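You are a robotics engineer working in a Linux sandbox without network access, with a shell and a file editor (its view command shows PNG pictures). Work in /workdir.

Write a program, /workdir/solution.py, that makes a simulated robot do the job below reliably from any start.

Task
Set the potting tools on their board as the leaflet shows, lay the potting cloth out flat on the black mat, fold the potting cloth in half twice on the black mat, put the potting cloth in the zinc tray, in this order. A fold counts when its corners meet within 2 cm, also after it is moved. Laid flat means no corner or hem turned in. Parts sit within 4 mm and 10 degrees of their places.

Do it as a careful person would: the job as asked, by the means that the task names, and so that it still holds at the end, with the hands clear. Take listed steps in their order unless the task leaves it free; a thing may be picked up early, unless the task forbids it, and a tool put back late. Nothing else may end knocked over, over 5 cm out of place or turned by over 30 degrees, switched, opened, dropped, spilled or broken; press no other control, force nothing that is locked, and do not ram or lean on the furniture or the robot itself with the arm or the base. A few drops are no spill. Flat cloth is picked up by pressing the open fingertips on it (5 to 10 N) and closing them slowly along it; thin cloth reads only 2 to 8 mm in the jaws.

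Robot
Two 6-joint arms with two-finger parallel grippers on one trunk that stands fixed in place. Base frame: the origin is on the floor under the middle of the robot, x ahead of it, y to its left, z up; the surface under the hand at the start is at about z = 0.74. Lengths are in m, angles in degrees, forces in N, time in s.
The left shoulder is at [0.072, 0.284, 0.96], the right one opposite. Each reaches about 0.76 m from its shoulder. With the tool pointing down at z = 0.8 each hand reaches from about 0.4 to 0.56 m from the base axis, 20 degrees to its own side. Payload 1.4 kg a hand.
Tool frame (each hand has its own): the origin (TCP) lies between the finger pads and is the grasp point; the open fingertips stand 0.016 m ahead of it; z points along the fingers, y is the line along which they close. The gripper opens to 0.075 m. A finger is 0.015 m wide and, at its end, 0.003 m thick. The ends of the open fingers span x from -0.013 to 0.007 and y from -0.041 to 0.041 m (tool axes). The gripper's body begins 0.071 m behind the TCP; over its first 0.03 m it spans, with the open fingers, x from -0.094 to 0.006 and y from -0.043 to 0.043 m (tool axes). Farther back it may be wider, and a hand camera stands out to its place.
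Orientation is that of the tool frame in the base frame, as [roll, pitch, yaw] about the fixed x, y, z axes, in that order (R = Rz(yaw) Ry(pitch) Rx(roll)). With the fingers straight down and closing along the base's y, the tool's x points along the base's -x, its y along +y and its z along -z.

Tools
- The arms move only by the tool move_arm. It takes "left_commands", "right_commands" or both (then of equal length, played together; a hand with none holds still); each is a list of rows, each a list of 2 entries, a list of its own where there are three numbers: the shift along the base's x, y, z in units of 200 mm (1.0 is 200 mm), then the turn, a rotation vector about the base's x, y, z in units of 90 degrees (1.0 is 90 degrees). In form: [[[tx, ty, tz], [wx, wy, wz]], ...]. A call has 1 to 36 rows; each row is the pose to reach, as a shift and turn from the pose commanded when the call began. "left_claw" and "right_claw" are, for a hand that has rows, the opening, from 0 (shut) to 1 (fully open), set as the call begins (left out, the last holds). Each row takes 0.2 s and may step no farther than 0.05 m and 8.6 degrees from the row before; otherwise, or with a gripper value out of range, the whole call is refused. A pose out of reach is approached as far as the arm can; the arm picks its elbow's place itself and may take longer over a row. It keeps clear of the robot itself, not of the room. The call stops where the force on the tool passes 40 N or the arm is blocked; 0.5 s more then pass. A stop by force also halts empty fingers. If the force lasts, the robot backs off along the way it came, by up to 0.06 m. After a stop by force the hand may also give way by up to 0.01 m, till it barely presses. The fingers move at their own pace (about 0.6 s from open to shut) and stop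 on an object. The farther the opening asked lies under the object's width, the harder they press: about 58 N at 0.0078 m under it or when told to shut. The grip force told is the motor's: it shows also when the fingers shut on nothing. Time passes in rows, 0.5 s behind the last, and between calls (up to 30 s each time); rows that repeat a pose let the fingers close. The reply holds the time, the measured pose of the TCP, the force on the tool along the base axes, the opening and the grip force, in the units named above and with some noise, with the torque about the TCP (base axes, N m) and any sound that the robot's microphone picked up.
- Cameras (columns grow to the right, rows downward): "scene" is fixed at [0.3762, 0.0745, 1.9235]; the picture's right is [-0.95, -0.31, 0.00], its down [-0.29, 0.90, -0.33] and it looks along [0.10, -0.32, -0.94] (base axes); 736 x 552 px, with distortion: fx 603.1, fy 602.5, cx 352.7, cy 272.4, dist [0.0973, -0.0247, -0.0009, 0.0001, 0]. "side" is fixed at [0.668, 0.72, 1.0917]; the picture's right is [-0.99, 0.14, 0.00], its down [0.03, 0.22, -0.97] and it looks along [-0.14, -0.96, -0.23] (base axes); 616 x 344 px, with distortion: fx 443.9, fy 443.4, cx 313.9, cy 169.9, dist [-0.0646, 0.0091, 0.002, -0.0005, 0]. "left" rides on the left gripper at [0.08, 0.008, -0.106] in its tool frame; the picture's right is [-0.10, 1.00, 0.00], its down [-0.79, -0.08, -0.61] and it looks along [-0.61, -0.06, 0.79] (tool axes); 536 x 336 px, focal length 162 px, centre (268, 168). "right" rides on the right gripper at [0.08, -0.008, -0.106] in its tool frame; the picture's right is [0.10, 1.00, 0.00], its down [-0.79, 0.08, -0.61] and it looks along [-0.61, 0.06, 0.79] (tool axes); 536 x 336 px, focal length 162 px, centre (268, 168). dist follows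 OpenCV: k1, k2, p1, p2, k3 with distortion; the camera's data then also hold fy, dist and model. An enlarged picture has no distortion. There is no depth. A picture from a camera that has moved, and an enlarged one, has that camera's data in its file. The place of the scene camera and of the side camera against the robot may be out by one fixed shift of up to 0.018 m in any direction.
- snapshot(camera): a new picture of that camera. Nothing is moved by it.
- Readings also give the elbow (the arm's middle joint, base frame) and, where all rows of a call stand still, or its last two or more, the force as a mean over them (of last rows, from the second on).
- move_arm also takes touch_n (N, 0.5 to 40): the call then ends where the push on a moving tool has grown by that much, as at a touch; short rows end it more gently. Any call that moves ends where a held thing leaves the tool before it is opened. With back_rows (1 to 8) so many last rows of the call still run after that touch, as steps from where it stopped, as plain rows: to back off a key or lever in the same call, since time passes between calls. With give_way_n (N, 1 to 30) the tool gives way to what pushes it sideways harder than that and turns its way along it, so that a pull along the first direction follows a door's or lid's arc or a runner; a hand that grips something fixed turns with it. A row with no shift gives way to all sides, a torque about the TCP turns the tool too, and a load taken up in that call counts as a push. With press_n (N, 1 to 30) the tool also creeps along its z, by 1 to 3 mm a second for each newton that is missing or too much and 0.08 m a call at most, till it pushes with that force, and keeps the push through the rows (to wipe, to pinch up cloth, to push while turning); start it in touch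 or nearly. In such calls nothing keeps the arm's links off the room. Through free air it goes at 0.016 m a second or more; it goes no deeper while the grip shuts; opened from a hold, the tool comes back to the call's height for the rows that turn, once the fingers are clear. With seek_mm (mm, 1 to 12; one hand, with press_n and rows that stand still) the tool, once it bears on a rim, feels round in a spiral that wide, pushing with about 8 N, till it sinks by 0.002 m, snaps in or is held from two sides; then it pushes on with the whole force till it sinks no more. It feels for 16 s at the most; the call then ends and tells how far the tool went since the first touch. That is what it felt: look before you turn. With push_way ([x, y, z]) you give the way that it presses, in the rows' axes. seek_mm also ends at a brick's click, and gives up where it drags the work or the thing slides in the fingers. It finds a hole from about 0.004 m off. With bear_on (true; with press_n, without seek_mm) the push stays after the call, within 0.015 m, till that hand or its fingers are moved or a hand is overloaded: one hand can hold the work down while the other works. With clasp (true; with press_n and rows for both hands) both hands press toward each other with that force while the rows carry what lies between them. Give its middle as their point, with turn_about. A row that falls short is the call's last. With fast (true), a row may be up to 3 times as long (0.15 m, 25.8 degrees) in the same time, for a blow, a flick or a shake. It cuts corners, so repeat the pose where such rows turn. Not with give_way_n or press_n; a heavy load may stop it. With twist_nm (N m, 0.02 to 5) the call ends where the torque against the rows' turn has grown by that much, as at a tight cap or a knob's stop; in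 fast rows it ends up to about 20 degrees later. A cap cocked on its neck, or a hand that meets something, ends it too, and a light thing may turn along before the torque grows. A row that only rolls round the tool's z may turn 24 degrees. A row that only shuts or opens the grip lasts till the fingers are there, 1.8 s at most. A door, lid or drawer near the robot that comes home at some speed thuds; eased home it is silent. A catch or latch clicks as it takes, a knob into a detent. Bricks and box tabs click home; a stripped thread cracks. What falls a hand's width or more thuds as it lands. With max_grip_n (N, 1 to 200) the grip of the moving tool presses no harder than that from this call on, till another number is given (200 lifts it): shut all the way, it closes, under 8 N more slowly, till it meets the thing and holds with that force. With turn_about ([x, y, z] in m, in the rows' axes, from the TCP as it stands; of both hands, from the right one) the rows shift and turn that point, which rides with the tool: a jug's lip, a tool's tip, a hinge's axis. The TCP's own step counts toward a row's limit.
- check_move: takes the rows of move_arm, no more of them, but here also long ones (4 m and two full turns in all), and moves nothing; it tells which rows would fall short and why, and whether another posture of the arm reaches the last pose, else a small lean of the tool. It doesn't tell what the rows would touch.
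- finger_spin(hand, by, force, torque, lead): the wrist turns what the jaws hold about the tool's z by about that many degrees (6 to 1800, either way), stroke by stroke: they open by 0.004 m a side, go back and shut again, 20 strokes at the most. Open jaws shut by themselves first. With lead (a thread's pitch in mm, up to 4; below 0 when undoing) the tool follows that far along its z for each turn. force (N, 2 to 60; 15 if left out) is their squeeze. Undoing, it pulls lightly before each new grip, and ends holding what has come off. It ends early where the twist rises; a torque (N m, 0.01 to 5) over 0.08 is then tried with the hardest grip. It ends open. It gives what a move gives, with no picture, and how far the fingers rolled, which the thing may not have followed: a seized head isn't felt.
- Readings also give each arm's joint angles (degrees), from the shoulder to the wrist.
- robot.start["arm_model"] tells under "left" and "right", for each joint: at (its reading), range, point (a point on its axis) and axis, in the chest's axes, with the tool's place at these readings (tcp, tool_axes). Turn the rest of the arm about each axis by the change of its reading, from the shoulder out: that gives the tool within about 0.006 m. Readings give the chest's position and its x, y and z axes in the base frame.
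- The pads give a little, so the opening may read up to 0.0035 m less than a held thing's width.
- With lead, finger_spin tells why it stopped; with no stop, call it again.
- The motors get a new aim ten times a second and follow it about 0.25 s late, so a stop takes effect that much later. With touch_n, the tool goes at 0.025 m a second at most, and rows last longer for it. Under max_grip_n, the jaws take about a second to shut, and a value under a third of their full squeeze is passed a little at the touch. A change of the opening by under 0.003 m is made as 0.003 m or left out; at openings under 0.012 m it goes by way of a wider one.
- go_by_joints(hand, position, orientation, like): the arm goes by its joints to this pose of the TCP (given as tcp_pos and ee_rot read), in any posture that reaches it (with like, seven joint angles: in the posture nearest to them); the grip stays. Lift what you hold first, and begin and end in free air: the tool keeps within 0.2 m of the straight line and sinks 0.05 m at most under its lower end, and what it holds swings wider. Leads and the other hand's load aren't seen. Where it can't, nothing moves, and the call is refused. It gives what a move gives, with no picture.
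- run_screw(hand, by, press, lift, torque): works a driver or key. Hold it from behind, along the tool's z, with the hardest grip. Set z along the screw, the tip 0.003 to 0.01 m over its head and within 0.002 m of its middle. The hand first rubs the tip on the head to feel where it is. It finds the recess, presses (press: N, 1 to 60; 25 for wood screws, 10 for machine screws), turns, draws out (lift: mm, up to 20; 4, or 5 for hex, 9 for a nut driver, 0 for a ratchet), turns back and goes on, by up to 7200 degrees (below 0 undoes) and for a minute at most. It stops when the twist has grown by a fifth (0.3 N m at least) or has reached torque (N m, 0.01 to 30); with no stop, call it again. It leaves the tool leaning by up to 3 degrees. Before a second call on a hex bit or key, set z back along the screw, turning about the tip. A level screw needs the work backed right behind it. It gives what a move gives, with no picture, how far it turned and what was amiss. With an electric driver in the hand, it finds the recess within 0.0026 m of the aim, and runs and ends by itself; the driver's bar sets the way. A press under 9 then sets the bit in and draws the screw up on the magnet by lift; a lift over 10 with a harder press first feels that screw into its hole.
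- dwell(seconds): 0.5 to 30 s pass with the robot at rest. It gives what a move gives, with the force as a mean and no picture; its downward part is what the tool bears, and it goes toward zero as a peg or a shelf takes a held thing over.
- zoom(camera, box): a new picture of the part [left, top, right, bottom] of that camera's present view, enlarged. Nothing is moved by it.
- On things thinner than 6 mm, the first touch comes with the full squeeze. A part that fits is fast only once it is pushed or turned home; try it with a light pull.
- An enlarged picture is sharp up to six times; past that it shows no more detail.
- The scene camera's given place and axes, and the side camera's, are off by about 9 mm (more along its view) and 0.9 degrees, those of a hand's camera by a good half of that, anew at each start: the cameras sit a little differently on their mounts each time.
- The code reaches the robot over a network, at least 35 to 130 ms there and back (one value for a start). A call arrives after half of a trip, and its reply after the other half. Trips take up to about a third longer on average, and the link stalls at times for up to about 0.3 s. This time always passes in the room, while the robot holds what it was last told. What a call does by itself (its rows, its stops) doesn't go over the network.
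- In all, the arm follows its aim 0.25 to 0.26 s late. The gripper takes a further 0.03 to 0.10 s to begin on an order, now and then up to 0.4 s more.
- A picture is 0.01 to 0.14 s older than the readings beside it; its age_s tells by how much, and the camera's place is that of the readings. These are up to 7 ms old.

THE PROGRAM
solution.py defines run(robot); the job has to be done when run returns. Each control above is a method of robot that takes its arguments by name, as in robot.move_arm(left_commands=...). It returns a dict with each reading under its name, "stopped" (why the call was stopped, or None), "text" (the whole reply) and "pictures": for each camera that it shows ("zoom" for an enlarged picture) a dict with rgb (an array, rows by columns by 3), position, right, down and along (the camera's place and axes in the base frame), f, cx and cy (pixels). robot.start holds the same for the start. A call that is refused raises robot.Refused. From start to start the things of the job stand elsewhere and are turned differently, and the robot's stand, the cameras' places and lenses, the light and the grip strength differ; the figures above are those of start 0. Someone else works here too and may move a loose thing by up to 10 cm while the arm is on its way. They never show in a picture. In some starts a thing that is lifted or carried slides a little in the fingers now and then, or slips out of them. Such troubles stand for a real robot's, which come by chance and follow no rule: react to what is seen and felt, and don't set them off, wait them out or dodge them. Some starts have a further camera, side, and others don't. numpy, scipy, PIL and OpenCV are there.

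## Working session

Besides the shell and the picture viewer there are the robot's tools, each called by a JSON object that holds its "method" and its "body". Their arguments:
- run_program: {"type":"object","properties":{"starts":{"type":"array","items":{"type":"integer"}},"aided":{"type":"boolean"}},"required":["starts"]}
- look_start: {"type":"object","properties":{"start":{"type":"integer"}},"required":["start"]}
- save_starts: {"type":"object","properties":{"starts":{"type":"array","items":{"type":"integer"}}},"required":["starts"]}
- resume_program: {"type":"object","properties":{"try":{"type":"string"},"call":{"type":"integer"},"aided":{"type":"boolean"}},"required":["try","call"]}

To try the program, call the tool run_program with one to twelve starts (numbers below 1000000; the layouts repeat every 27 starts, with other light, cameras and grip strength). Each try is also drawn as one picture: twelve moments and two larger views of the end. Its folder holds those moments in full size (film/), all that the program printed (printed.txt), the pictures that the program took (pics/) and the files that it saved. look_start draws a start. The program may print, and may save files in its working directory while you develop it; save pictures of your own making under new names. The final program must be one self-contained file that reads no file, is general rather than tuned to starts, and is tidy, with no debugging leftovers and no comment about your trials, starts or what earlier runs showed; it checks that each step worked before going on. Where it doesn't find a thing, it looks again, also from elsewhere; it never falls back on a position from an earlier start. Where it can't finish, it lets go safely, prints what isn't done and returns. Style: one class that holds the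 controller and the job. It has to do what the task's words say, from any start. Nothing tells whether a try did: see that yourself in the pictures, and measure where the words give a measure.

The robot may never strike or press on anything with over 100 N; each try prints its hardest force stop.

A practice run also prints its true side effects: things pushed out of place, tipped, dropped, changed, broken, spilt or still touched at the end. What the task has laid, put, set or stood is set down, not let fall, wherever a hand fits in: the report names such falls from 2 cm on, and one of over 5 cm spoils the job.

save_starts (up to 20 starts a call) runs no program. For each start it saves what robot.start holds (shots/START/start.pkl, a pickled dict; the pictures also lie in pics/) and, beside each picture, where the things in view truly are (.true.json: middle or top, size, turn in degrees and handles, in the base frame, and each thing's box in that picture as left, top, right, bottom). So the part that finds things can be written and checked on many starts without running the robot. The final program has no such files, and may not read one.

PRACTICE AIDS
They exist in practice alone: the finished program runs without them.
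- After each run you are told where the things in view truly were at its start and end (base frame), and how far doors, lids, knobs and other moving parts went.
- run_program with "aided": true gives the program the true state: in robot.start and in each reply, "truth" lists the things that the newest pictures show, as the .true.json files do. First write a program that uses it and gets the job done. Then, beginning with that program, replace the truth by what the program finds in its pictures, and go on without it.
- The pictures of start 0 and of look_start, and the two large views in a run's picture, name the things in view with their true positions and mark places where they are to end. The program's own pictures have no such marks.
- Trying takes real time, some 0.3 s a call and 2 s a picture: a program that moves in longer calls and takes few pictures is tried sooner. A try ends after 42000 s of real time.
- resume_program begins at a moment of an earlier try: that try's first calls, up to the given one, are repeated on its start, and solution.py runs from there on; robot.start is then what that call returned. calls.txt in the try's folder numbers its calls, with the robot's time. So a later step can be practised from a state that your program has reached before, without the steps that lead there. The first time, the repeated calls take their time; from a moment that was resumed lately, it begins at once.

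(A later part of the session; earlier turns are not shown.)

```bash
cd /workdir && sed -n 1,230p src/p_cloth.py
```

```text
    # ------------------------------------------------------------ handling the cloth

    def zoom_on(self, name, points):
        """An enlarged picture that holds these points."""
        if name in HANDS:
            whole = NS(T=self.where(name) @ true_mount(name, self.errors[name]), **HAND_LENS)
        else:
            whole = moved_camera(self.scene, self.scene_pose)
        pixels, size = project(whole, points).reshape(-1, 2), 2 * whole.c + 1 if name in HANDS else whole.rgb.shape[1::-1]
        return self.picture(name, [*np.clip(pixels.min(0), 0, np.subtract(size, 30)), *np.clip(pixels.max(0), 30, size)])

    def look_at_cloth(self, name="scene", near=None, half=0.36):
        """The cloth as a camera shows it round the mat or round a place, or None."""
        grid = lift_to(plan_points(self.mat[:2, 3] if near is None else near, half), MAT_Z + 0.002)
        cam = self.zoom_on(name, grid[::len(grid) - 1, ::len(grid) - 1].reshape(-1, 3))
        hidden = cam.covered.astype(np.uint8)
        paint_hull(hidden, cam, apply(self.board, box_corners([0, 0, -0.01], [*BOARD_HALF + 0.003, 0.011])))
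        for part in [s for parts in self.item_solids().values() for s in parts]:
            paint_hull(hidden, cam, apply(part.T, box_corners([0, 0, 0], part.half + part.radius * np.array([1, 1, 0]))))
        pixels = project(cam, grid)
        tones, unknown = sample(cam.tones, pixels), (sample(hidden, pixels) > 0) | ~in_view(cam, pixels)
        unknown[[0, -1]] = unknown[:, [0, -1]] = True
        unknown |= apply(inverse(self.table_frame()), grid)[..., 0] < -MAT_HALF[0] - 0.012
        on_mat = (np.abs(apply(inverse(self.mat), grid)[..., :2]) < MAT_HALF).all(2)
        bare = on_mat & ~unknown & (tones[..., 0] - tones[..., 1] < 0.13)
        if bare.sum() > 2000:
            tones[..., :2] -= np.median(tones[bare], 0)[:2] - 0.02
        view = cloth_view(grid[0, 0, :2], tones, unknown, near)
        if view: view.rgb = sample(cam.rgb, pixels); view.tones = tones; view.unk = unknown  # DEV
        return view

    def pinch_options(self, hand, point, along, gap, play=0.2, moves=(), height=MAT_Z):
        """Tool poses that set both fingertips on the mat, closing about along a heading, and can go on by these moves; and their costs."""
        options = [(off, hand_axes(along + off + side, lean)) for off in np.unique([-play, 0, play])
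                   for side in (-math.pi / 2, math.pi / 2) for lean in np.radians(np.arange(-28, 41, 4))]
        T = tip_poses(np.array([R for _, R in options]), lift_to(point, height))
        slack, room = self.pose_quality(hand, T, gap, skip=("table", OTHER[hand]))
        for move in [pose(p=0.05 * UP), *moves]:
            slack = np.minimum(slack, self.angles_for(hand, move @ T)[1])
        return T, (3 * np.abs([off for off, _ in options]) + 4 * (1 + T[:, 2, 2]) + 4 * np.maximum(0.25 - slack, 0)
                   + 60 * np.maximum(0.025 - room, 0) + 50 * ((slack < 0.03) | (room < 0.006)))

    def pinch_pose(self, hand, point, along, gap, play=0.2):
        T, cost = self.pinch_options(hand, point, along, gap, play)
        return T[cost.argmin()], float(cost.min())

    def pinch_pair(self, points, along, gap):
        """Poses for both hands to pinch at their points side by side, and their cost."""
        (A, a), (B, b) = (self.pinch_options(h, points[h], along, gap, 0.0) for h in HANDS)
        i, k = np.nonzero(a[:, None] + b < 50)
        if not len(i):
            return None, math.inf
        cost = a[i] + b[k] + 2 * crowding(self.arms_apart({"left": A[i], "right": B[k]}, gap))
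        return {"left": A[i[cost.argmin()]], "right": B[k[cost.argmin()]]}, float(cost.min())

    def work_jaws(self, hands, gap, rows=1, **options):
        """Sets the opening while the arms keep their aim."""
        call = {}
        for h in hands:
            call[h + "_commands"], call[h + "_claw"] = [[[0, 0, 0], [0, 0, 0]]] * rows, min(1.0, gap / FULL_GAP)
        self.reading = self.robot.move_arm(**call, **options)
        for h in hands:
            self.aim_lost[h] = bool(self.aim_lost[h] or self.reading["stopped"] or "press_n" in options)

    def push(self, hands, force):
        """Options of a move that keep the fingertips pressed straight down."""
        return {"press_n": force, "push_way": unit(sum(unit(give(h, self.motor_angles(h))[1]) for h in hands)).tolist()}

    def touch_down(self, poses, gap, force, within=0.01):
        """Sets the open fingertips of one or both hands on the cloth, this near their places along the closing line, and presses."""
        aims = dict(poses)
        for _ in range(3):
            self.follow({h: [shifted(T, 0.014 * UP)] for h, T in aims.items()}, 0.03)
            for h, T in aims.items():
                self.settle(h, shifted(T, 0.014 * UP), 0.0015, 2)
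            self.follow({h: [shifted(T, 0.001 * UP)] for h, T in aims.items()}, 0.008, free=False, still=1)
            misses = {h: (self.tip(h) - apply(poses[h], FINGERTIP)) * [1, 1, 0] for h in aims}
            aims = {h: shifted(T, -0.7 * misses[h]) for h, T in aims.items() if abs(misses[h] @ T[:3, 1]) > within}
            if not aims:
                break
            log('   again', {h: np.round(misses[h] * 1e3, 1) for h in aims})  # DEV
        self.trail = [{h: self.tip(h) for h in poses}]  # DEV
        angles = {h: self.angles_for(h, shifted(self.where(h), np.clip(T[2, 3] - 0.001 - self.where(h)[2, 3], -0.004, 0) * UP))[0] for h, T in poses.items()}
        self.play({h: [q + force * give(h, q)[0]] for h, q in angles.items()})
        self.work_jaws(poses, gap, 2, **self.push(poses, force))
        self.trail.append({h: self.tip(h) for h in poses})  # DEV

    def pinch(self, poses, gap, lift=0.025, within=0.01):
        """Presses the open fingertips on the cloth and shuts them slowly; tells whether they hold cloth."""
        self.touch_down(poses, gap, 7, within)
        for grip in (6, 25):
            self.work_jaws(poses, 0, max_grip_n=grip, **self.push(poses, 7))
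        self.trail.append({h: self.tip(h) for h in poses})  # DEV
        self.follow({h: [shifted(self.where(h), lift * UP)] for h in poses}, 0.015)
        for h, T in poses.items(): log('   pinch', h, 'lean', round(np.degrees(np.arccos(-T[2, 2]))), self.gap(h), np.round((np.array([t[h] for t in self.trail]) - apply(T, FINGERTIP)) * 1e3).astype(int).tolist())  # DEV
        return all(map(self.holds_cloth, poses))

    def stroke(self, hand, T, by, gap, swing=0.0):
        """Presses the fingertips on the cloth and draws it along the mat, turning it as well."""
        self.travel(hand, shifted(T, 0.05 * UP), gap, still=0)
        self.touch_down({hand: T}, gap, 3)
        start, by, count = self.where(hand), lift_to(by, 0.0), math.ceil(max(norm(by) / 0.01 + 0.4, abs(swing) / 0.07))
        parts = np.arange(1, count + 1) / count
        path = tip_poses(np.array([turn(s * swing * UP) @ start[:3, :3] for s in parts]), self.tip(hand) + np.outer(parts, by + STROKE_LAG * unit(by)))
        self.aim[hand] = self.motor_angles(hand)
        self.play({hand: list(self.angles_for(hand, path)[0])}, **self.push([hand], 3))
        self.trail.append({hand: self.tip(hand)})  # DEV
        self.follow({hand: [shifted(self.where(hand), 0.05 * UP)]}, 0.02, still=0)
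        log('   stroke', hand, np.round(by * 1e3), round(np.degrees(swing)), np.round((np.array([t[hand] for t in self.trail]) - apply(T, FINGERTIP)) * 1e3).astype(int).tolist())  # DEV

    def holds_cloth(self, hand):
        return 0.001 < self.gap(hand) < 0.03

    def cloth_shift(self, hand, view, point):
        """How far the cloth round a point lies from where a view showed it, as a hand's camera sees it; None if it is not that cloth."""
        near = self.look_at_cloth(hand, point, 0.06)
        if near is None:
            return None
        known = (near.unknown == 0).astype(np.float32)
        wider = plan_sample(view, view.red, plan_points(point, 0.075))
        scores = np.nan_to_num(cv2.matchTemplate(wider, near.red, cv2.TM_CCOEFF_NORMED, mask=known), posinf=0, neginf=0)
        scores = cv2.resize(scores, None, fx=4, fy=4, interpolation=cv2.INTER_CUBIC)
        shift = 0.015 - ((np.array(cv2.minMaxLoc(scores)[3]) + 0.5) / 4 - 0.5) * PLAN_STEP
        log('   shift', hand, np.round(shift * 1e3, 1), '%.2f' % scores.max(), 'known %.2f' % known.mean()); dev_near(self, near, view, point)  # DEV
        return shift if scores.max() > 0.6 and np.abs(shift).max() < 0.013 else None

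    def let_go(self, hands, gap=0.04):
        self.work_jaws(hands, gap)
        self.follow({h: [shifted(self.where(h), 0.07 * UP)] for h in hands}, 0.025, still=0)

    def stretch(self, longest):
        """Draws the hands apart until the cloth between them is taut; gives the length that it has between them."""
        poses = {h: self.where(h) for h in HANDS}
        span = self.tip("left") - self.tip("right")
        wanted = reached = norm(span)
        while wanted < longest and wanted - reached < 0.02 and all(map(self.holds_cloth, HANDS)):
            wanted += 0.03
            self.follow({h: [shifted(poses[h], SIDE[h] * unit(span) * (wanted - norm(span)) / 2)] for h in HANDS}, 0.02, free=False)
            reached = norm(self.tip("left") - self.tip("right"))
        log('   stretch %.3f -> %.3f %.3f' % (norm(span), wanted, reached), self.gap('left'), self.gap('right'))  # DEV
        return reached - 0.6 * (wanted - reached)

    # ------------------------------------------------------------ laying the cloth down

    def ground_costs(self):
        """A map of how unfit each place round the mat is for the cloth, and one of the room that a hand has there."""
        grid = box_grid(self.mat[:2, 3], (0.6, 0.6), 0.01, MAT_Z + 0.008)
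        parts = self.furniture()
        tall = [s for group in self.item_solids().values() for s in group if s.half[2] > 0.015]

        def away(solids, z=0.0):
            return np.min([distance_to(s, grid + z * UP) for s in solids] + [np.ones(len(grid))], 0)

        def within(distance, margin):
            return np.clip(1 - distance / margin, 0, 1)

        off_mat, tray = distance_to(solid(self.mat, (*MAT_HALF, 0.1)), grid), [solid(self.tray, (*TRAY_HALF, TRAY_RIM))]
        platform = away([solid(pose(p=PLATFORM[0]), PLATFORM[1] + [0, 0, 0.1])])
        front = apply(inverse(self.table_frame()), grid)[:, 0] + MAT_HALF[0] + 0.012
        cost = (np.clip(off_mat / 0.015 + 0.5, 0, 1) + 8 * np.maximum(off_mat, 0) + 6 * within(away(tray), 0.015)
                + 15 * within(away(parts["board"]), 0.02) + 15 * within(away(tall), 0.06) + 6 * within(platform, 0.02)
                + 6 * within(away(parts["leaflet"], 0.03), 0.02) + 4 * within(front, 0.01))
        room = np.min([away(tray + parts["board"]), away(tall) - 0.03, platform - 0.02, front + 0.01], 0)
        return NS(origin=grid[0, :2], cost=cost.reshape(121, 121), room=room.reshape(121, 121))

    def lay_options(self, hands, span, outline, drag):
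        """Places to lay the cloth, best first. The hands end a span apart; outline(s) is the cloth's half width s behind them."""
        ground = self.ground_costs()

        behind, widths = np.array(outline).T
        s = np.linspace(behind[0], behind[-1], 13)
        shape = np.array([(-b, w * k) for b, w in zip(s, np.interp(s, behind, widths)) for k in np.linspace(-1, 1, 13)])
        trail = shape[-13:] - [drag, 0]
        middles = box_grid(self.mat[:2, 3], (0.15, 0.15), 0.01)[:, :2]
        options = []
        for way in heading(self.mat[:, 0]) + np.radians(np.arange(0, 360, 10)):
            m = direction(way)
            axes, fronts = np.array([m, across(m)]), middles + m * behind[-1] / 2
            common = (map_value(ground, ground.cost, fronts[:, None] + shape @ axes).mean(1)
                      + 0.04 * map_value(ground, ground.cost, fronts[:, None] + trail @ axes).mean(1)
                      + 0.1 * np.linalg.norm(middles - self.mat[:2, 3], axis=1))
            for side in (1, -1) if len(hands) == 2 else (0,):
                if side * m[0] < -0.2:
                    continue
                cost, ends = common + 0.1 * (1 - side * m[0]) * abs(side), {}
                for h in hands:
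                    ends[h] = fronts + side * SIDE[h] * across(m) * span / 2
                    last, first = (np.linalg.norm(p - SHOULDER[h][:2], axis=1) for p in (ends[h], ends[h] - m * behind[-1]))
                    cost = cost + (4 * np.maximum(last - 0.63, 0) + 20 * np.maximum(last - 0.68, 0) + 6 * np.maximum(0.2 - last, 0)
                                   + 3 * np.maximum(first - 0.63, 0) + 20 * np.maximum(first - 0.72, 0) + 6 * np.maximum(0.19 - first, 0)
                                   + 12 * np.maximum(0.03 - map_value(ground, ground.room, ends[h]), 0))
                k = cost.argmin()
                options.append(NS(cost=float(cost[k]), way=m, side=side, ends={h: ends[h][k] for h in hands}))
        return sorted(options, key=lambda o: o.cost)

    def lay_route(self, end, way, length, drag, ground=MAT_Z):
        """Where a hand goes to trail hanging cloth of this length onto the ground and to end at a place."""
        steps = [(-length - drag - 0.015, length + 0.035), (-length - drag, length - 0.02), (-length + 0.02, length - 0.04),
                 (-0.025, 0.025), (0.0, 0.005)]
        return [np.r_[end + s * way, ground + z] for s, z in steps]

    def lay_down(self, options, length, grips):
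        """Takes the hanging cloth to the first place that the arms can serve and lays it there; gives that place."""
        starts = {h: self.where(h) for h in grips}
        for option, drag in [(o, d) for o in options[:4] for d in (0.07, 0.035, 0.0)] + [(o, 0.0) for o in options[4:12]]:
            routes = {h: self.lay_route(option.ends[h], option.way, length, drag) for h in grips}
            if any(distance_to(solid(pose(p=PLATFORM[0]), PLATFORM[1] + [0, 0, 1]), r[0]) < 0.025 for r in routes.values()):
                continue
            axes = {h: [turn([0, 0, heading(-option.way) - grips[h].inward]) @ grips[h].axes] * 5 for h in grips}
            plans, cost = self.plan_routes(starts, routes, axes)
            if cost < 50:
                log('   lay', 'way %.0f' % np.degrees(heading(option.way)), 'cost %.2f %.1f' % (option.cost, cost), 'drag', drag, 'len %.2f' % length, list(option.ends.values()))  # DEV
                self.follow(plans, 0.03, free=False)
                return option
        return None

    # ------------------------------------------------------------ spreading the cloth

    def choose_grips(self, view, trailing, rng, noise):
        """The two points of the outline that are most worth holding, each with its hand."""
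        def worth(c):
            out = c.tip - view.middle
            return (c.own + 0.25 * np.clip((2.0 - c.angle) / 0.5, 0, 1) + 1.5 * norm(out) + rng.normal(0, noise)
                    + (0.3 * np.clip(unit(out) @ trailing, -0.5, 0.5) if trailing is not None else 0))

        rated = [(worth(c), c) for c in view.corners]
        pairs = []
        for (worth_a, a), (worth_b, b) in itertools.permutations(rated, 2):
            span = a.tip - b.tip
```

```bash
cd /workdir && sed -n 231,460p src/p_cloth.py
```

```text
            length = norm(span)
            score = worth_a + worth_b - 8 * max(0.2 - length, 0) - 0.35 * (1 - span[1] / length)
            if view.share > 0.35:
                score += 0.6 * (0.28 < length < 0.41 and hem_between(view, a, b)) - 1.2 * (length > 0.42)
            if span[1] > -0.3 * length and length > 0.1:
                pairs.append((score, {"left": a, "right": b}))
        best = None
        for score, pair in sorted(pairs, key=lambda p: -p[0])[:10]:
            if best is not None and score < best[0]:
                break
            grips = {h: self.corner_grip(h, view, pair[h], pair[OTHER[h]].tip) for h in HANDS}
            score -= sum(0.15 * g.effort + 8 * max(g.cost - 0.04, 0) for g in grips.values())
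            if max(g.effort for g in grips.values()) < 50 and (best is None or score > best[0]):
                if self.arms_apart({h: grips[h].pose[None] for h in HANDS}, PINCH_GAP).min() > 0.025:
                    best = (score, grips)

    def corner_grip(self, hand, view, corner, toward):
        """A pinch at a corner that closes along the hem leading toward another place."""
        other = unit(toward - corner.tip)
        along = max(corner.sides, key=lambda s: s @ other) if corner.angle > 1.1 else unit(sum(corner.sides))
        best = None
        for k, way in enumerate([along, unit(sum(corner.sides)), across(along)]):
            grip = grip_by_corner(view, corner, heading(way), PINCH_GAP, 0.0 if corner.own > 0.5 and k != 1 else 0.5)
            grip.pose, grip.effort = self.pinch_pose(hand, grip.point, grip.along, PINCH_GAP)
            grip.effort += 1.5 * k
            best = grip if best is None or grip.effort < best.effort else best
            if best.effort < 1.5:
                break
        best.corner, best.toward, best.axes = corner, toward, best.pose[:3, :3]
        return best

    def take_corner(self, hand, grip):
        """Looks at a corner once more and pinches it; gives the grip that holds, or None."""
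        for attempt in range(3):
            view = self.look_at_cloth("scene", grip.corner.tip, 0.12)
            seen = [c for c in (view.corners if view else []) if norm(c.tip - grip.corner.tip) < 0.045]
            if not seen:
                self.travel(hand, shifted(grip.pose, 0.1 * UP), PINCH_GAP)
                view = self.look_at_cloth(hand, grip.corner.tip, 0.1)
                seen = [c for c in (view.corners if view else []) if norm(c.tip - grip.corner.tip) < 0.045]
                log('   hand cam', hand, len(seen))  # DEV
            if seen:
                corner = min(seen, key=lambda c: norm(c.tip - grip.corner.tip) - 0.015 * c.own)
                again = self.corner_grip(hand, view, corner, grip.toward)
                log('   moved', hand, np.round((again.point - grip.point) * 1e3), 'own %.1f' % corner.own)  # DEV
                grip = again if again.effort < 50 else grip
            inside = unit(sum(grip.corner.sides))
            T = shifted(grip.pose, np.r_[0.006 * attempt * inside, 0])
            self.travel(hand, shifted(T, 0.07 * UP), PINCH_GAP + 0.005 * attempt, still=0)
            if self.pinch({hand: T}, PINCH_GAP + 0.005 * attempt):
                return grip
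            self.let_go([hand], PINCH_GAP)
        return None

    def single_grip(self, view, rng):
        """A pinch for one hand at some place of the outline that it can reach."""
        marks = [NS(tip=p, sides=(unit(view.middle - p),) * 2, angle=0.0, own=0.0) for p in view.outline[rng.integers(len(view.outline), size=6)]]
        grips = [(h, self.corner_grip(h, view, c, view.middle)) for c in view.corners + marks for h in HANDS]
        hand, grip = min(grips, key=lambda g: 0.15 * g[1].effort - g[1].corner.own + rng.normal(0, 0.4))
        return {hand: grip} if grip.effort < 50 else None

    def lay_from_one_hand(self, hand, grip):
        """Draws the cloth over the mat with the one hand that holds it."""
        grip.inward = heading(self.mat[:2, 3] - self.tip(hand)[:2])
        self.carry({hand: [np.r_[(self.tip(hand)[:2] + self.mat[:2, 3]) / 2, max(self.tip(hand)[2], MAT_Z + 0.25)]]})
        return self.lay_down(self.lay_options([hand], 0.0, [(0.0, 0.03), (0.34, 0.14)], 0.07), 0.36, {hand: grip})

    def lay_from_both_hands(self, view, held):
        """Lifts the cloth, draws it taut and lays it down, if it can with the side that lay up still up."""
        span, middle = held["left"].point - held["right"].point, (held["left"].point + held["right"].point) / 2
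        body = (view.middle - middle) @ across(unit(span))
        width = norm(self.tip("left") - self.tip("right"))
        first = self.lay_options(HANDS, 0.28, [(-0.01, 0.185), (0.35, 0.185)], 0.07)[0]
        line = first.ends["left"] - first.ends["right"]
        over = (first.ends["left"] + first.ends["right"]) / 2 - 0.18 * first.way
        up = {h: np.r_[self.tip(h)[:2] + 0.3 * (view.middle - middle), MAT_Z + 0.16] for h in HANDS}
        high = {h: np.r_[over + SIDE[h] * unit(line) * max(width, min(width + 0.04, 0.2)) / 2, MAT_Z + 0.41] for h in HANDS}
        swing = turn([0, 0, wrap(heading(line) - heading(span))])
        if not self.carry({h: [up[h], high[h]] for h in HANDS}, {h: [held[h].axes, swing @ held[h].axes] for h in HANDS}):
            log('   NO LIFT')  # DEV
            return None
        width = self.stretch(0.47)
        if not all(map(self.holds_cloth, HANDS)):
            return None
        dev_hang(self)  # DEV
        length = float(np.interp(width, [0.15, 0.25, 0.33, 0.40], [0.42, 0.355, 0.35, 0.27]))
        outline = [(-0.012, max(width / 2 + 0.04, 0.15)), (length, np.interp(width, [0.32, 0.38], [0.185, 0.02]))]
        options = sorted(self.lay_options(HANDS, width, outline, 0.07), key=lambda o: o.cost + 0.6 * (o.side * body < -0.05))
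        log('   flip', round(body, 3), options[0].side)  # DEV
        for side in (options[0].side, -options[0].side):
            for h in HANDS:
                held[h].inward = heading(span) + side * math.pi / 2
            laid = self.lay_down([o for o in options if o.side == side], length, held)
            if laid:
                return laid
        return None

    def put_down(self, gap=0.04):
        """Brings whatever cloth the hands still hold down to the mat, and lets go."""
        hands = [h for h in HANDS if self.gap(h) < 0.03 and np.abs(self.motor_angles(h) - PARKED).max() > 0.1]
        for _ in range(3):
            high = [h for h in hands if self.holds_cloth(h) and self.tip(h)[2] > MAT_Z + 0.03]
            if high:
                inward = self.mat[:2, 3] - np.mean([self.tip(h)[:2] for h in high], 0)
                log('   put down', high)  # DEV
                any(self.carry({h: [np.r_[self.tip(h)[:2] + s * inward, MAT_Z + 0.015]] for h in high}, free=False) for s in (0.7, 1.0, 0.3, 0.0))
        if hands:
            self.let_go(hands, gap)

    def spread_once(self, view, grips):
        """Takes the cloth by two corners, or by one, and lays it down anew; gives the way that its free side trails."""
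        held = {}
        for hand in sorted(grips, key=lambda h: -grips[h].corner.own):
            grip = self.take_corner(hand, grips[hand])
            if grip is not None:
                held[hand] = grip
                if len(held) == 1:
                    self.carry({hand: [self.tip(hand) + np.r_[0.02 * unit(grip.toward - grip.point), 0]]}, still=0)
        laid = self.lay_from_both_hands(view, held) if len(held) == 2 else None
        holding = [h for h in held if self.holds_cloth(h)]
        if len(holding) == 1 and (self.tip(holding[0])[2] > MAT_Z + 0.08 or view.share < 0.5 or len(grips) == 1):
            self.work_jaws([OTHER[holding[0]]], PINCH_GAP)
            self.park([OTHER[holding[0]]])
            laid = self.lay_from_one_hand(holding[0], held[holding[0]])
        self.put_down()
        return laid and -laid.way

    # ------------------------------------------------------------ smoothing the cloth

    def cloth_in_sight(self):
        """The cloth as the scene camera shows it with the arms out of the way, wherever it lies on the table; or None."""
        self.park()
        self.track_furniture(self.picture("scene"))
        for middle in (None, *apply(self.table_frame(), [[0, 0.4, 0], [0, -0.4, 0]])[:, :2]):
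            view = self.look_at_cloth("scene", middle)
            if view is not None and view.share > 0.08:
                return view
        return None

    def best_square(self, corners):
        """The corners of the nearest good place on the mat for the outspread cloth."""
        ground, middle = self.ground_costs(), corners.mean(0)
        yaw = heading(sum(direction(heading(c - middle) - k * math.pi / 2) for k, c in enumerate(corners)))
        middles, options = box_grid(self.mat[:2, 3], (0.08, 0.08), 0.008)[:, :2], []
        for swing in np.radians(np.arange(-44, 45, 4)):
            cost = (8 * self.footprint_costs(ground, middles, direction(yaw + swing + math.pi / 4), (CLOTH_SIDE / 2 + 0.01,) * 2)
                    + np.linalg.norm(middles - middle, axis=1) + 0.2 * abs(swing) + 4 * np.maximum(middles[:, 0] - 0.5, 0))
            options.append((cost.min(), middles[cost.argmin()], yaw + swing))
        _, middle, yaw = min(options, key=lambda o: o[0])
        return np.array([middle + CLOTH_SIDE / math.sqrt(2) * direction(yaw + k * math.pi / 2) for k in range(4)])

    def draw_cloth(self, point, by, swing=0.0, gap=STROKE_GAP, height=MAT_Z):
        """Strokes the cloth from a point by a shift and a turn, with the hand that is best for it; tells whether one could."""
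        options, moves = [], [flat_pose(*point + s * by, 0.0, s * swing) @ pose(p=-lift_to(point, 0.0)) for s in (0.5, 1.0)]
        for hand, off in itertools.product(HANDS, (0.0, 0.4, -0.4, 0.8, -0.8, 1.2, -1.2)):
            T, cost = self.pinch_options(hand, point, heading(point - SHOULDER[hand][:2]) + math.pi / 2 + off, gap, 0.0, moves, height)
            _, room = self.pose_quality(hand, np.array(moves) @ T[cost.argmin()], gap, ("table", OTHER[hand]))
            options.append((cost.min() + 0.1 * abs(off) + norm(point - SHOULDER[hand][:2]) + 50 * (room.min() < 0.006), hand, T[cost.argmin()]))
        cost, hand, T = min(options, key=lambda o: o[0])
        if cost < 50:
            self.stroke(hand, T, by, gap, swing)
        return cost < 50

    def smooth(self, view):
        """Strokes the cloth outward at its corners until it lies square on the mat; gives the last view and whether it does."""
        worn, least = np.zeros(4), []
        for _ in range(14):
            state = squareness(view)
            goal = self.best_square(state.corners)
            order = np.argsort([heading(turn(-heading(self.mat[:, 0]) * UP)[:2, :2] @ (c - state.middle)) for c in state.corners])
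            astray = np.linalg.norm(goal - state.corners, axis=1).max()
            dev_smooth(self, view, state, astray)  # DEV
            least.append(min(least[-1:] + [max(state.flaw, 0.4 * astray)]))
            if least[-1] < FLAT_FLAW and max(state.flaw, 0.4 * astray) < FLAT_FLAW:
                return view, True
            if view.share < 0.8 or (len(least) > 5 and least[-1] > least[-6] - 0.002):
                break
            out = np.array([unit(c - goal.mean(0)) for c in goal])
            hidden = np.maximum(state.missing, np.maximum(state.notches, np.roll(state.notches, 1)))
            short = np.maximum(state.short, 0)
            need = (np.roll(hidden, 2) + 0.5 * hidden + 0.4 * np.maximum(state.slack, 0) + 0.3 * (short + np.roll(short, 1))
                    + 0.5 * ((goal - state.corners) * out).sum(1))
            for k in np.argsort(-(need + 0.01) * 0.45 ** worn[np.argsort(order)]):
                by = goal[k] - state.corners[k] + out[k] * min(0.008 + 1.5 * hidden[k - 2], 0.05)
                outward = float(np.clip(by @ out[k], 0.016, 0.08))
                by = outward * out[k] + np.clip(by @ across(out[k]), -outward, outward) * across(out[k])
                point = state.corners[k] - out[k] * (0.036 + state.missing[k])
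                if self.draw_cloth(point, by):
                    worn = 0.7 * worn + (order == k)
                    break
            view = self.cloth_in_sight()
            if view is None:
                break
        return view, view is not None and squareness(view).flaw < 1.4 * FLAT_FLAW

    def lay_flat(self):
        """Lays the cloth out until it lies flat on the mat; gives the view of it, or None."""
        rng, trailing, failed, self.heap = np.random.default_rng(int(self.reading["clock"])), None, 0, []
        for _ in range(14):
            view = self.cloth_in_sight()
            if view is not None and view.share > 0.85 and squareness(view).flaw < 0.07:
                view, flat = self.smooth(view)
                if flat:
                    return view
            if view is None:
                continue
            grips = (failed < 3 and self.choose_grips(view, trailing, rng, 0.05 + 0.15 * failed)) or self.single_grip(view, rng)
            dev_round(self, view, grips)  # DEV
            trailing = self.spread_once(view, grips) if grips else None
            failed = (failed + 1) % 4 if trailing is None else 0
        return None
```

```bash
cd /workdir && cat src/q_fold.py exp/plib.py exp/p1.py
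```

```text
    # ------------------------------------------------------------ folding

    def footprint_costs(self, ground, middles, u, half):
        """How unfit the mat is for a rectangle of cloth at these middles, with its first half size along u."""
        shape = box_grid((0, 0), half, 0.02)[:, :2] @ np.array([u, across(u)])
        return map_value(ground, ground.cost, np.asarray(middles)[..., None, :] + shape).mean(-1)

    def crease_grips(self, view, corners, sides):
        """The ways for two hands to pinch a crease that runs from the middle of one of these sides to the opposite one."""
        halves, grips = (corners + np.roll(corners, -1, 0)) / 2, []
        for k in sides:
            u = unit(halves[k] - halves[k - 2])
            left, right = inset_point(view, halves[k], -u, HEM_INSET), inset_point(view, halves[k - 2], u, HEM_INSET)
            poses, cost = self.pinch_pair({"left": left, "right": right}, heading(across(u)), FOLD_GAP)
            grips.append(NS(u=u, middle=(left + right) / 2, reach=norm(left - right) / 2, poses=poses, cost=cost))
        return [grip for grip in grips if grip.cost < 50]

    def fold_places(self, grips, sequel):
        """Where cloth that hangs from its crease may be laid, best first; sequel(way) rates the way that the crease comes to face."""
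        ground, middles, places = self.ground_costs(), box_grid(self.mat[:2, 3], (0.14, 0.14), 0.014)[:, :2], []
        for grip, side in itertools.product(grips, (1, -1)):
            way = side * across(grip.u)
            cost = (grip.cost + sequel(way) + 8 * self.footprint_costs(ground, middles, grip.u, (grip.reach + HEM_INSET + 0.01, HALF_SIDE / 2 + 0.015))
                    + 0.1 * map_value(ground, ground.cost, middles - way * (HALF_SIDE / 2 + FOLD_DRAG)) + np.linalg.norm(middles - grip.middle, axis=1))
            for h in HANDS:
                end = middles + SIDE[h] * grip.u * grip.reach + way * (HALF_SIDE / 2 - RIDGE)
                last, first = (np.linalg.norm(p - SHOULDER[h][:2], axis=1) for p in (end, end - way * (HALF_SIDE + FOLD_DRAG)))
                cost = cost + (8 * np.maximum(last - 0.5, 0) + 8 * np.maximum(first - 0.6, 0) + 8 * np.maximum(0.26 - np.minimum(last, first), 0)
                               + 15 * np.maximum(0.06 - map_value(ground, ground.room, end), 0))
            places += [NS(cost=float(cost[k]), grip=grip, way=way, middle=middles[k]) for k in np.argsort(cost)[[0, 8, 30, 80]]]
        return sorted(places, key=lambda place: place.cost)

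    def plan_folds(self, grips, tilt, sequel):
        """Ways to lift the cloth by its crease and lay it down, the fingers at last tilted toward it; best first."""
        found = []
        for place in self.fold_places(grips, sequel):
            grip = place.grip
            lay = self.lay_route(place.middle + place.way * (HALF_SIDE / 2 - RIDGE), place.way, HALF_SIDE, FOLD_DRAG)
            route = np.array([lift_to(grip.middle, lay[0][2]), *lay[:-1], lay[-1] + 0.005 * tilt * UP])
            tilts = [np.eye(3)] * (len(route) - 2) + [turn(tilt * lift_to(across(place.way), 0.0))] * 2
            place.plans, effort = self.plan_routes(grip.poses, {h: route + lift_to(SIDE[h] * grip.reach * grip.u, 0.0) for h in HANDS},
                                                   {h: [R @ grip.poses[h][:3, :3] for R in tilts] for h in HANDS}, creased=True)
            place.parts = (grip.cost, place.cost, effort)  # DEV
            place.cost += 0.2 * effort
            found += [place] if effort < 50 else []
            if len(found) == 6:
                break
        return sorted(found, key=lambda place: place.cost)

    def to_tray(self):
        return unit(self.tray[:2, 3] - self.mat[:2, 3])

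    def first_folds(self, view):
        return self.plan_folds(self.crease_grips(view, squareness(view).corners, range(4)), FOLD_TILT, lambda way: -0.2 * way @ self.to_tray())

    def second_folds(self, view, strip):
        return self.plan_folds(self.crease_grips(view, strip.corners, (0, 2)), 0.0, lambda way: -0.3 * unit(way + strip.facing) @ self.to_tray())

    def strip_places(self, strip):
        """The strip's present place and the best place on the mat for its second fold, each with its cost."""
        ground, middles = self.ground_costs(), np.vstack([strip.middle, box_grid(self.mat[:2, 3], (0.14, 0.14), 0.014)[:, :2]])
        reach, places = np.max([np.linalg.norm(middles - SHOULDER[h][:2], axis=1) for h in HANDS], 0), []
        for swing in np.radians(np.roll(np.arange(-120, 121, 10), -12)):
            facing = direction(heading(strip.facing) + swing)
            cost = (6 * self.footprint_costs(ground, middles, facing, (HALF_SIDE / 2 + 0.01, HALF_SIDE + 0.01)) + 0.25 * abs(swing)
                    + 2 * np.linalg.norm(middles - strip.middle, axis=1) - 0.3 * facing @ self.to_tray() + 5 * np.maximum(reach - 0.46, 0))
            for k in [0] * (not places) + list(np.argsort(cost)[[0, 5, 15]]):
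                span = (HALF_SIDE / 2 - HEM_INSET - 0.004 * bool(places)) * facing
                grip = min(self.pinch_pair({"left": middles[k] + s * span, "right": middles[k] - s * span}, heading(across(facing)), FOLD_GAP)[1] for s in (1, -1))
                places.append(NS(cost=cost[k] + grip, middle=middles[k], swing=swing, grip=grip))
        return places[0], min(places[1:], key=lambda place: place.cost)

    def steer_strip(self, strip, place):
        """Draws the strip by the corner, and in the way, that bring it nearest to a place."""
        ground, options, length = self.ground_costs(), [], across(strip.facing)
        for corner, angle, run in itertools.product(strip.corners, np.radians(range(0, 101, 20)), (0.025, 0.05, 0.09, 0.13)):
            out, aside = (u * np.sign(u @ (corner - strip.middle)) for u in (length, strip.facing))
            point, by = corner - 0.028 * (out + aside), run * (math.cos(angle) * out + math.sin(angle) * aside)
            corners, swing = towed(strip.corners, point, by)
            lying = self.footprint_costs(ground, corners.mean(0), direction(heading(length) + swing), (HALF_SIDE, HALF_SIDE / 2))
            cramped = max(0.03 - map_value(ground, ground.room, point + by), 0) + 0.01 * map_value(ground, ground.cost, np.array([point, point + by])).sum()
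            options.append((0.3 * abs(place.swing - swing) + norm(place.middle - corners.mean(0)) + 0.15 * lying + 3 * cramped + 0.1 * run, point, by, swing))
        return any(self.draw_cloth(*option[1:]) for option in sorted(options, key=lambda o: o[0])[:25])

    def arrange_strip(self, closed):
        """Turns and straightens the strip until both hands can take it across its middle; gives the view and the strip, or None."""
        for attempt in range(14):
            view = self.cloth_in_sight()
            strip = view and oblong(view, closed)
            if not strip or not 0.4 < view.share < 0.56:
                return None
            closed, short, (here, best) = strip.facing, CLOTH_SIDE - strip.sides[[0, 2]], self.strip_places(strip)
            flaw = max(*short, *strip.ragged[[0, 2]], 0.7 * strip.skew)
            dev_strip(self, view, strip, flaw, here, best)  # DEV
            if flaw < 0.035 and (here.grip > best.grip + 1.2 or here.cost > best.cost + 0.5 + 0.15 * attempt):
                self.steer_strip(strip, best)
            elif flaw > 0.008 + 0.0004 * attempt:
                k = 2 * int(short.argmax())
                ends = sorted(((k, k + 1), (k + 1, k)), key=lambda e: (strip.corners[e[0]] - strip.corners[e[1]]) @ (strip.middle - best.middle))
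                any(self.draw_cloth(strip.corners[i] + 0.04 * unit(strip.middle - strip.corners[i]) + 0.01 * unit(strip.corners[3 - i] - strip.corners[i]),
                                    (0.015 + flaw) * unit(strip.corners[i] - strip.corners[other])) for i, other in ends)
            else:
                return view, strip
        return None

    def fold(self, view, places):
        """Pinches the crease with both hands, lifts the cloth and lays it at the first passable place; gives that place, or None."""
        for place in places:
            poses = place.grip.poses
            for hand, T in poses.items():
                if norm(self.where(hand) - shifted(T, 0.06 * UP)) > 0.1:
                    self.travel(hand, shifted(T, 0.06 * UP), FOLD_GAP, still=2)
            if self.passable({h: [T, *place.plans[h]] for h, T in poses.items()}):
                break
        else:
            return None
        dev_place(self, place)  # DEV
        shifts = {h: self.cloth_shift(h, view, apply(T, FINGERTIP)[:2]) for h, T in poses.items()}
        if any(shift is None for shift in shifts.values()):
            return None
        held = self.pinch({h: shifted(T, lift_to(shifts[h], 0.0)) for h, T in poses.items()}, FOLD_GAP, 0.012, 0.003)
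        dev_ridge(self, view, place, shifts)  # DEV
        if not held:
            self.let_go(HANDS, FOLD_GAP)
            return None
        self.follow(place.plans, 0.03, free=False)
        dev_laid(self)  # DEV
        self.release_crease(HANDS)
        return place

    def release_crease(self, hands):
        """Opens a little and draws the fingers back off the crease."""
        if max(self.tip(h)[2] for h in hands) > MAT_Z + 0.03:
            return self.put_down()
        self.work_jaws(hands, 0.016)
        back = {h: shifted(self.where(h), 0.004 * UP - 0.035 * self.where(h)[:3, 2]) for h in hands}
        return self.follow({h: [T, shifted(T, 0.05 * UP)] for h, T in back.items()}, 0.02, still=0)

    # ------------------------------------------------------------ taking the folded cloth to the tray

    def plan_tow(self, point, along, by, height):
        """How one hand takes the folded cloth by its crease at a point and tows it, low, over the rim into the tray."""
        route = [lift_to(point + 0.04 * unit(by), MAT_Z + height), lift_to(point + by - 0.03 * unit(by), MAT_Z + height), lift_to(point + by, TRAY_Z + 0.009)]
        best = NS(cost=math.inf)
        for hand in HANDS:
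            poses, costs = self.pinch_options(hand, point, along, TOW_GAP, 0.0, height=MAT_Z + 0.007)
            for half in np.split(np.arange(len(poses)), 2):
                k = half[costs[half].argmin()]
                if costs[k] < min(best.cost, 50):
                    plans, cost = self.plan_routes({hand: poses[k]}, {hand: route}, creased=True)
                    if cost < 50 and costs[k] + 0.2 * cost < best.cost:
                        best = NS(cost=costs[k] + 0.2 * cost, hand=hand, pose=poses[k], plans=plans)
        return best

    def tow(self, packet, closed, height=0.035, aside=0.03):
        """Tows the folded cloth, whose first crease about faces a direction, into the tray; tells whether it was held."""
        k = int((packet.corners[1] - packet.corners[0]) @ closed > 0)
        apex, along, back = packet.corners[k], packet.corners[1 - k] - packet.corners[k], packet.corners[3 - k] - packet.corners[k]
        point = apex + unit(back) * max(norm(back) - HALF_SIDE + RIDGE - 0.008, 0.003) + aside * unit(along)
        by = self.tray[:2, 3] - packet.middle
        plan = self.plan_tow(point, heading(across(along)), by + 0.015 * unit(by), height)
        log('   tow', plan.cost, plan.cost < 50 and plan.hand, 'size', packet.sides)  # DEV
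        if plan.cost >= 50:
            return False
        hand = plan.hand
        self.travel(hand, shifted(plan.pose, 0.07 * UP), TOW_GAP, still=2)
        self.follow({hand: [shifted(plan.pose, 0.035 * UP)]}, 0.02)
        self.settle(hand, shifted(plan.pose, 0.035 * UP), 0.002, 2)
        self.follow({hand: [plan.pose]}, 0.012)
        self.settle(hand, plan.pose, 0.002, 2)
        self.work_jaws([hand], 0, 2, max_grip_n=25)
        log('   tow grip', self.gap(hand))  # DEV
        if not self.holds_cloth(hand):
            self.let_go([hand], TOW_GAP)
            return False
        dev_follow(self, plan.plans)  # DEV
        self.release_crease([hand])
        return True

    def settle_in_tray(self):
        """Slides the folded cloth off the tray's rim, square into its middle; gives the view of it once it lies inside, or None."""
        for attempt in range(4):
            self.park()
            self.track_furniture(self.picture("scene"))
            view = self.look_at_cloth("scene", self.tray[:2, 3], 0.3)
            if view is None:
                break
            margin = (TRAY_HALF - np.abs(apply(inverse(self.tray), lift_to(view.outline, TRAY_Z))[:, :2])).min()
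            dev_tray(self, view, margin)  # DEV
            if margin > 0.012 - 0.002 * attempt:
                return view
            packet = oblong(view, self.tray[:2, 0])
            if attempt == 3 or norm(packet.middle - self.tray[:2, 3]) > 0.11:
                break
            swing = 0.8 * wrap(heading(self.tray[:, 0]) - heading(packet.facing))
            self.draw_cloth(packet.middle, self.tray[:2, 3] - packet.middle, swing, 0.06, TRAY_Z + 0.002)
        return None
import traceback
VIEWS=[]
def tcloth(j): return j.robot.truth.get('potting cloth') if hasattr(j.robot,'truth') else None
def keepv(j,v,tag,**more):
    k='%03d_%s'%(len(VIEWS),tag);VIEWS.append(k)
    pickle.dump(dict(origin=v.origin,tones=v.tones.astype(np.float16),unk=np.packbits(v.unk),rgb=cv2.imencode('.png',v.rgb)[1],truth=tcloth(j),mat=j.mat,tmat=getattr(j.robot,'truth',{}).get('black mat'),scene=j.scene_pose,**more),open('v_%s.pkl'%k,'wb'));return k
def tshort(j):
    t=tcloth(j)
    if not t: return ''
    C=np.array(t['own_corners']);return 'open %.2f tshort %s z %s'%(t['lies_open'],np.round(376-np.linalg.norm(C-np.roll(C,1,0),axis=1)*1e3).astype(int).tolist(),np.round(C[:,2]*1e3-742).astype(int).tolist())
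def dev_smooth(j,v,s,astray):
    log('SMOOTH',keepv(j,v,'smooth'),'share %.3f flaw %.0f astray %.0f'%(v.share,s.flaw*1e3,astray*1e3),*[np.round(x*1e3).astype(int).tolist() for x in (s.missing,s.notches,s.short,s.slack[:2])],tshort(j),'t %.0f'%j.reading['clock'])
def dev_round(j,v,g):
    log('ROUND',keepv(j,v,'round',marks=[x.point for x in (g or {}).values()]),'share %.2f'%v.share,g and {h:'%.1f'%x.corner.own for h,x in g.items()},tshort(j),'t %.0f n %d'%(j.reading['clock'],j.robot.n))
def dev_near(j,near,view,point): keepv(j,near,'near',point=point)
def dev_hang(j): pass
def dev_laid(j):
    j.robot.snapshot(camera='left');log('   laid',pairs(j))
def pairs(j):
    t=tcloth(j)
    if not t: return ''
    C=np.array(t['own_corners']);return {'%d%d'%(a,b):np.round((C[b]-C[a])*1e3).astype(int).tolist() for a,b in itertools.combinations(range(4),2) if norm(C[a]-C[b])<.12}
def dev_follow(j,plans):
    h=list(plans)[0];P=plans[h];k=len(P)//2
    j.follow({h:P[:k]},.025,free=False);sidepic(j,'tow',j.tip(h),.16);frame(j.picture('scene',box_round(moved_camera(j.scene,j.scene_pose),box_corners(j.tip(h),.2),0)).rgb[::2,::2],'tow');dev_laid(j);j.follow({h:P[k:]},.025,free=False);dev_laid(j)
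def dev_place(j,p): j.flat_truth=true_corners(j).copy();log('   fold: grip %d mid %s way %d %s'%(np.degrees(heading(p.grip.u)),p.middle,np.degrees(heading(p.way)),np.round(p.parts,1)),'tilt',[round(np.degrees(np.arcsin(abs(p.plans[h][-1][2,1])))) for h in HANDS])
def dev_ridge(j,view,place,shifts):
    ref=keepv(j,view,'ref');C0=np.array(j.flat_truth);g=place.grip
    for h in HANDS:
        p=g.middle+SIDE[h]*g.reach*g.u;v=j.look_at_cloth(h,p,.2)
        if v: keepv(j,v,'lift',hand=h,T=j.where(h),ref=ref,point=p,way=place.way,shift=shifts[h],u=g.u)
    log('   hems moved',np.round((true_corners(j)-C0)[:,:2]@place.way*1e3))
def folded_view(j,tag,near=None):
    j.park();j.track_furniture(j.picture('scene'));v=j.look_at_cloth('scene',near);w=j.look_at_cloth('scene',v.middle,.24 if v.share>.35 else .16)
    log('FOLD',keepv(j,w,tag),'share %.3f'%w.share,pairs(j),'top',tcloth(j)['top_z'],'t %.0f n %d'%(j.reading['clock'],j.robot.n));return w
def offset(j): return j.mat[:2,3]-np.array(j.robot.truth['black mat']['top'][:2]) if 'black mat' in j.robot.truth else np.zeros(2)
def tpose(j,n):
    t=j.robot.truth.get(n);return t and (np.round(np.array(t['centre'][:2])*1e3).tolist(),t['yaw'])
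def guarded(f,*a):
    try: return f(*a)
    except Exception: log('CRASH',traceback.format_exc()[-900:])
def stage_items(j):
    j.park(); j.survey(); m=j.calibrate(); log('calib %.1f'%m.max())
    j.review();log('BOARD',tpose(j,'tool board'));j.clear_board();log('BOARD',tpose(j,'tool board'),'intr %.3f'%j.intrusion(j.board,BOARD_HALF),j.strayed('board'))
    log('TOOLS',j.set_tools(),'t %.0f'%j.reading['clock'])
    for it in KIT: log('END',it.name,dev_seat(j,it))
    log('TRAY',tpose(j,'zinc tray'));j.clear_tray();log('TRAY',tpose(j,'zinc tray'),'intr %.3f'%j.intrusion(j.tray,TRAY_HALF),j.strayed('tray'));checkpoint(j,'items');times(j)
def rot(v,a): return direction(heading(v)+a)
def stage_folds(j,v):
    for k in range(2):
        p=j.fold(v,j.first_folds(v))
        if p: break
        v,ok=j.smooth(j.cloth_in_sight())
    if not p: return
    v=folded_view(j,'fold1');j.closed=p.way;sidepic(j,'strip',np.r_[v.middle,MAT_Z],.15);checkpoint(j,'fold1');stage_turn(j,v)
def stage_turn(j,v):
    for k in range(2):
        r=j.arrange_strip(j.closed)
        if not r: return
        v,st=r;j.closed=st.facing;checkpoint(j,'turned')
        p=j.fold(v,j.second_folds(v,st))
        if p: break
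    if not p: return
    v=folded_view(j,'fold2');j.way=p.way;sidepic(j,'pack',np.r_[v.middle,MAT_Z],.12);checkpoint(j,'fold2');stage_tow(j,v)
def stage_tow(j,v,**o):
    for k in range(3):
        P=oblong(v,j.way);j.way=P.facing;j.closed=across(j.way)*np.sign(across(j.way)@j.closed);sw=wrap(heading(j.tray[:2,3]-P.middle)-heading(j.closed+j.way))
        if abs(sw)<.3: break
        for sw in np.clip(sw,-1.6,1.6)*np.array([1,.6,.3]):
            if j.draw_cloth(P.middle,np.zeros(2),sw,.06): break
        j.closed,j.way=rot(j.closed,sw),rot(j.way,sw);v=folded_view(j,'slid')
    j.tow(P,j.closed,**o);v=j.settle_in_tray();log('IN TRAY',bool(v));sidepic(j,'end',j.tray[:3,3],.15)
def dev_strip(j,v,s,flaw,here,best): log('STRIP',keepv(j,v,'strip'),'share %.3f flaw %.0f'%(v.share,flaw*1e3),*[np.round(x*1e3).astype(int).tolist() for x in (s.sides,s.ragged,s.skew)],'facing %d here %.1f/%.1f best %.1f/%.1f swing %d by %s'%(np.degrees(heading(s.facing)),here.cost,here.grip,best.cost,best.grip,np.degrees(best.swing),best.middle-s.middle),pairs(j))
def dev_tray(j,v,m): log('TRAYED',keepv(j,v,'tray'),'share %.3f margin %.0f'%(v.share,m*1e3),pairs(j),'t %.0f n %d'%(j.reading['clock'],j.robot.n))
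def stage_end(j):
    log('RETURN',j.return_furniture(),tpose(j,'tool board'),tpose(j,'zinc tray'))
    j.park();j.picture('scene');log('END',[dev_seat(j,it)[5:] for it in KIT]);times(j)
def run(robot):
    j=PottingJob(Counted(robot));j.keep=0
    guarded(stage_items,j)
    v=guarded(j.lay_flat);checkpoint(j,'flat');times(j)
    if v: guarded(stage_folds,j,v)
    guarded(stage_end,j)
```

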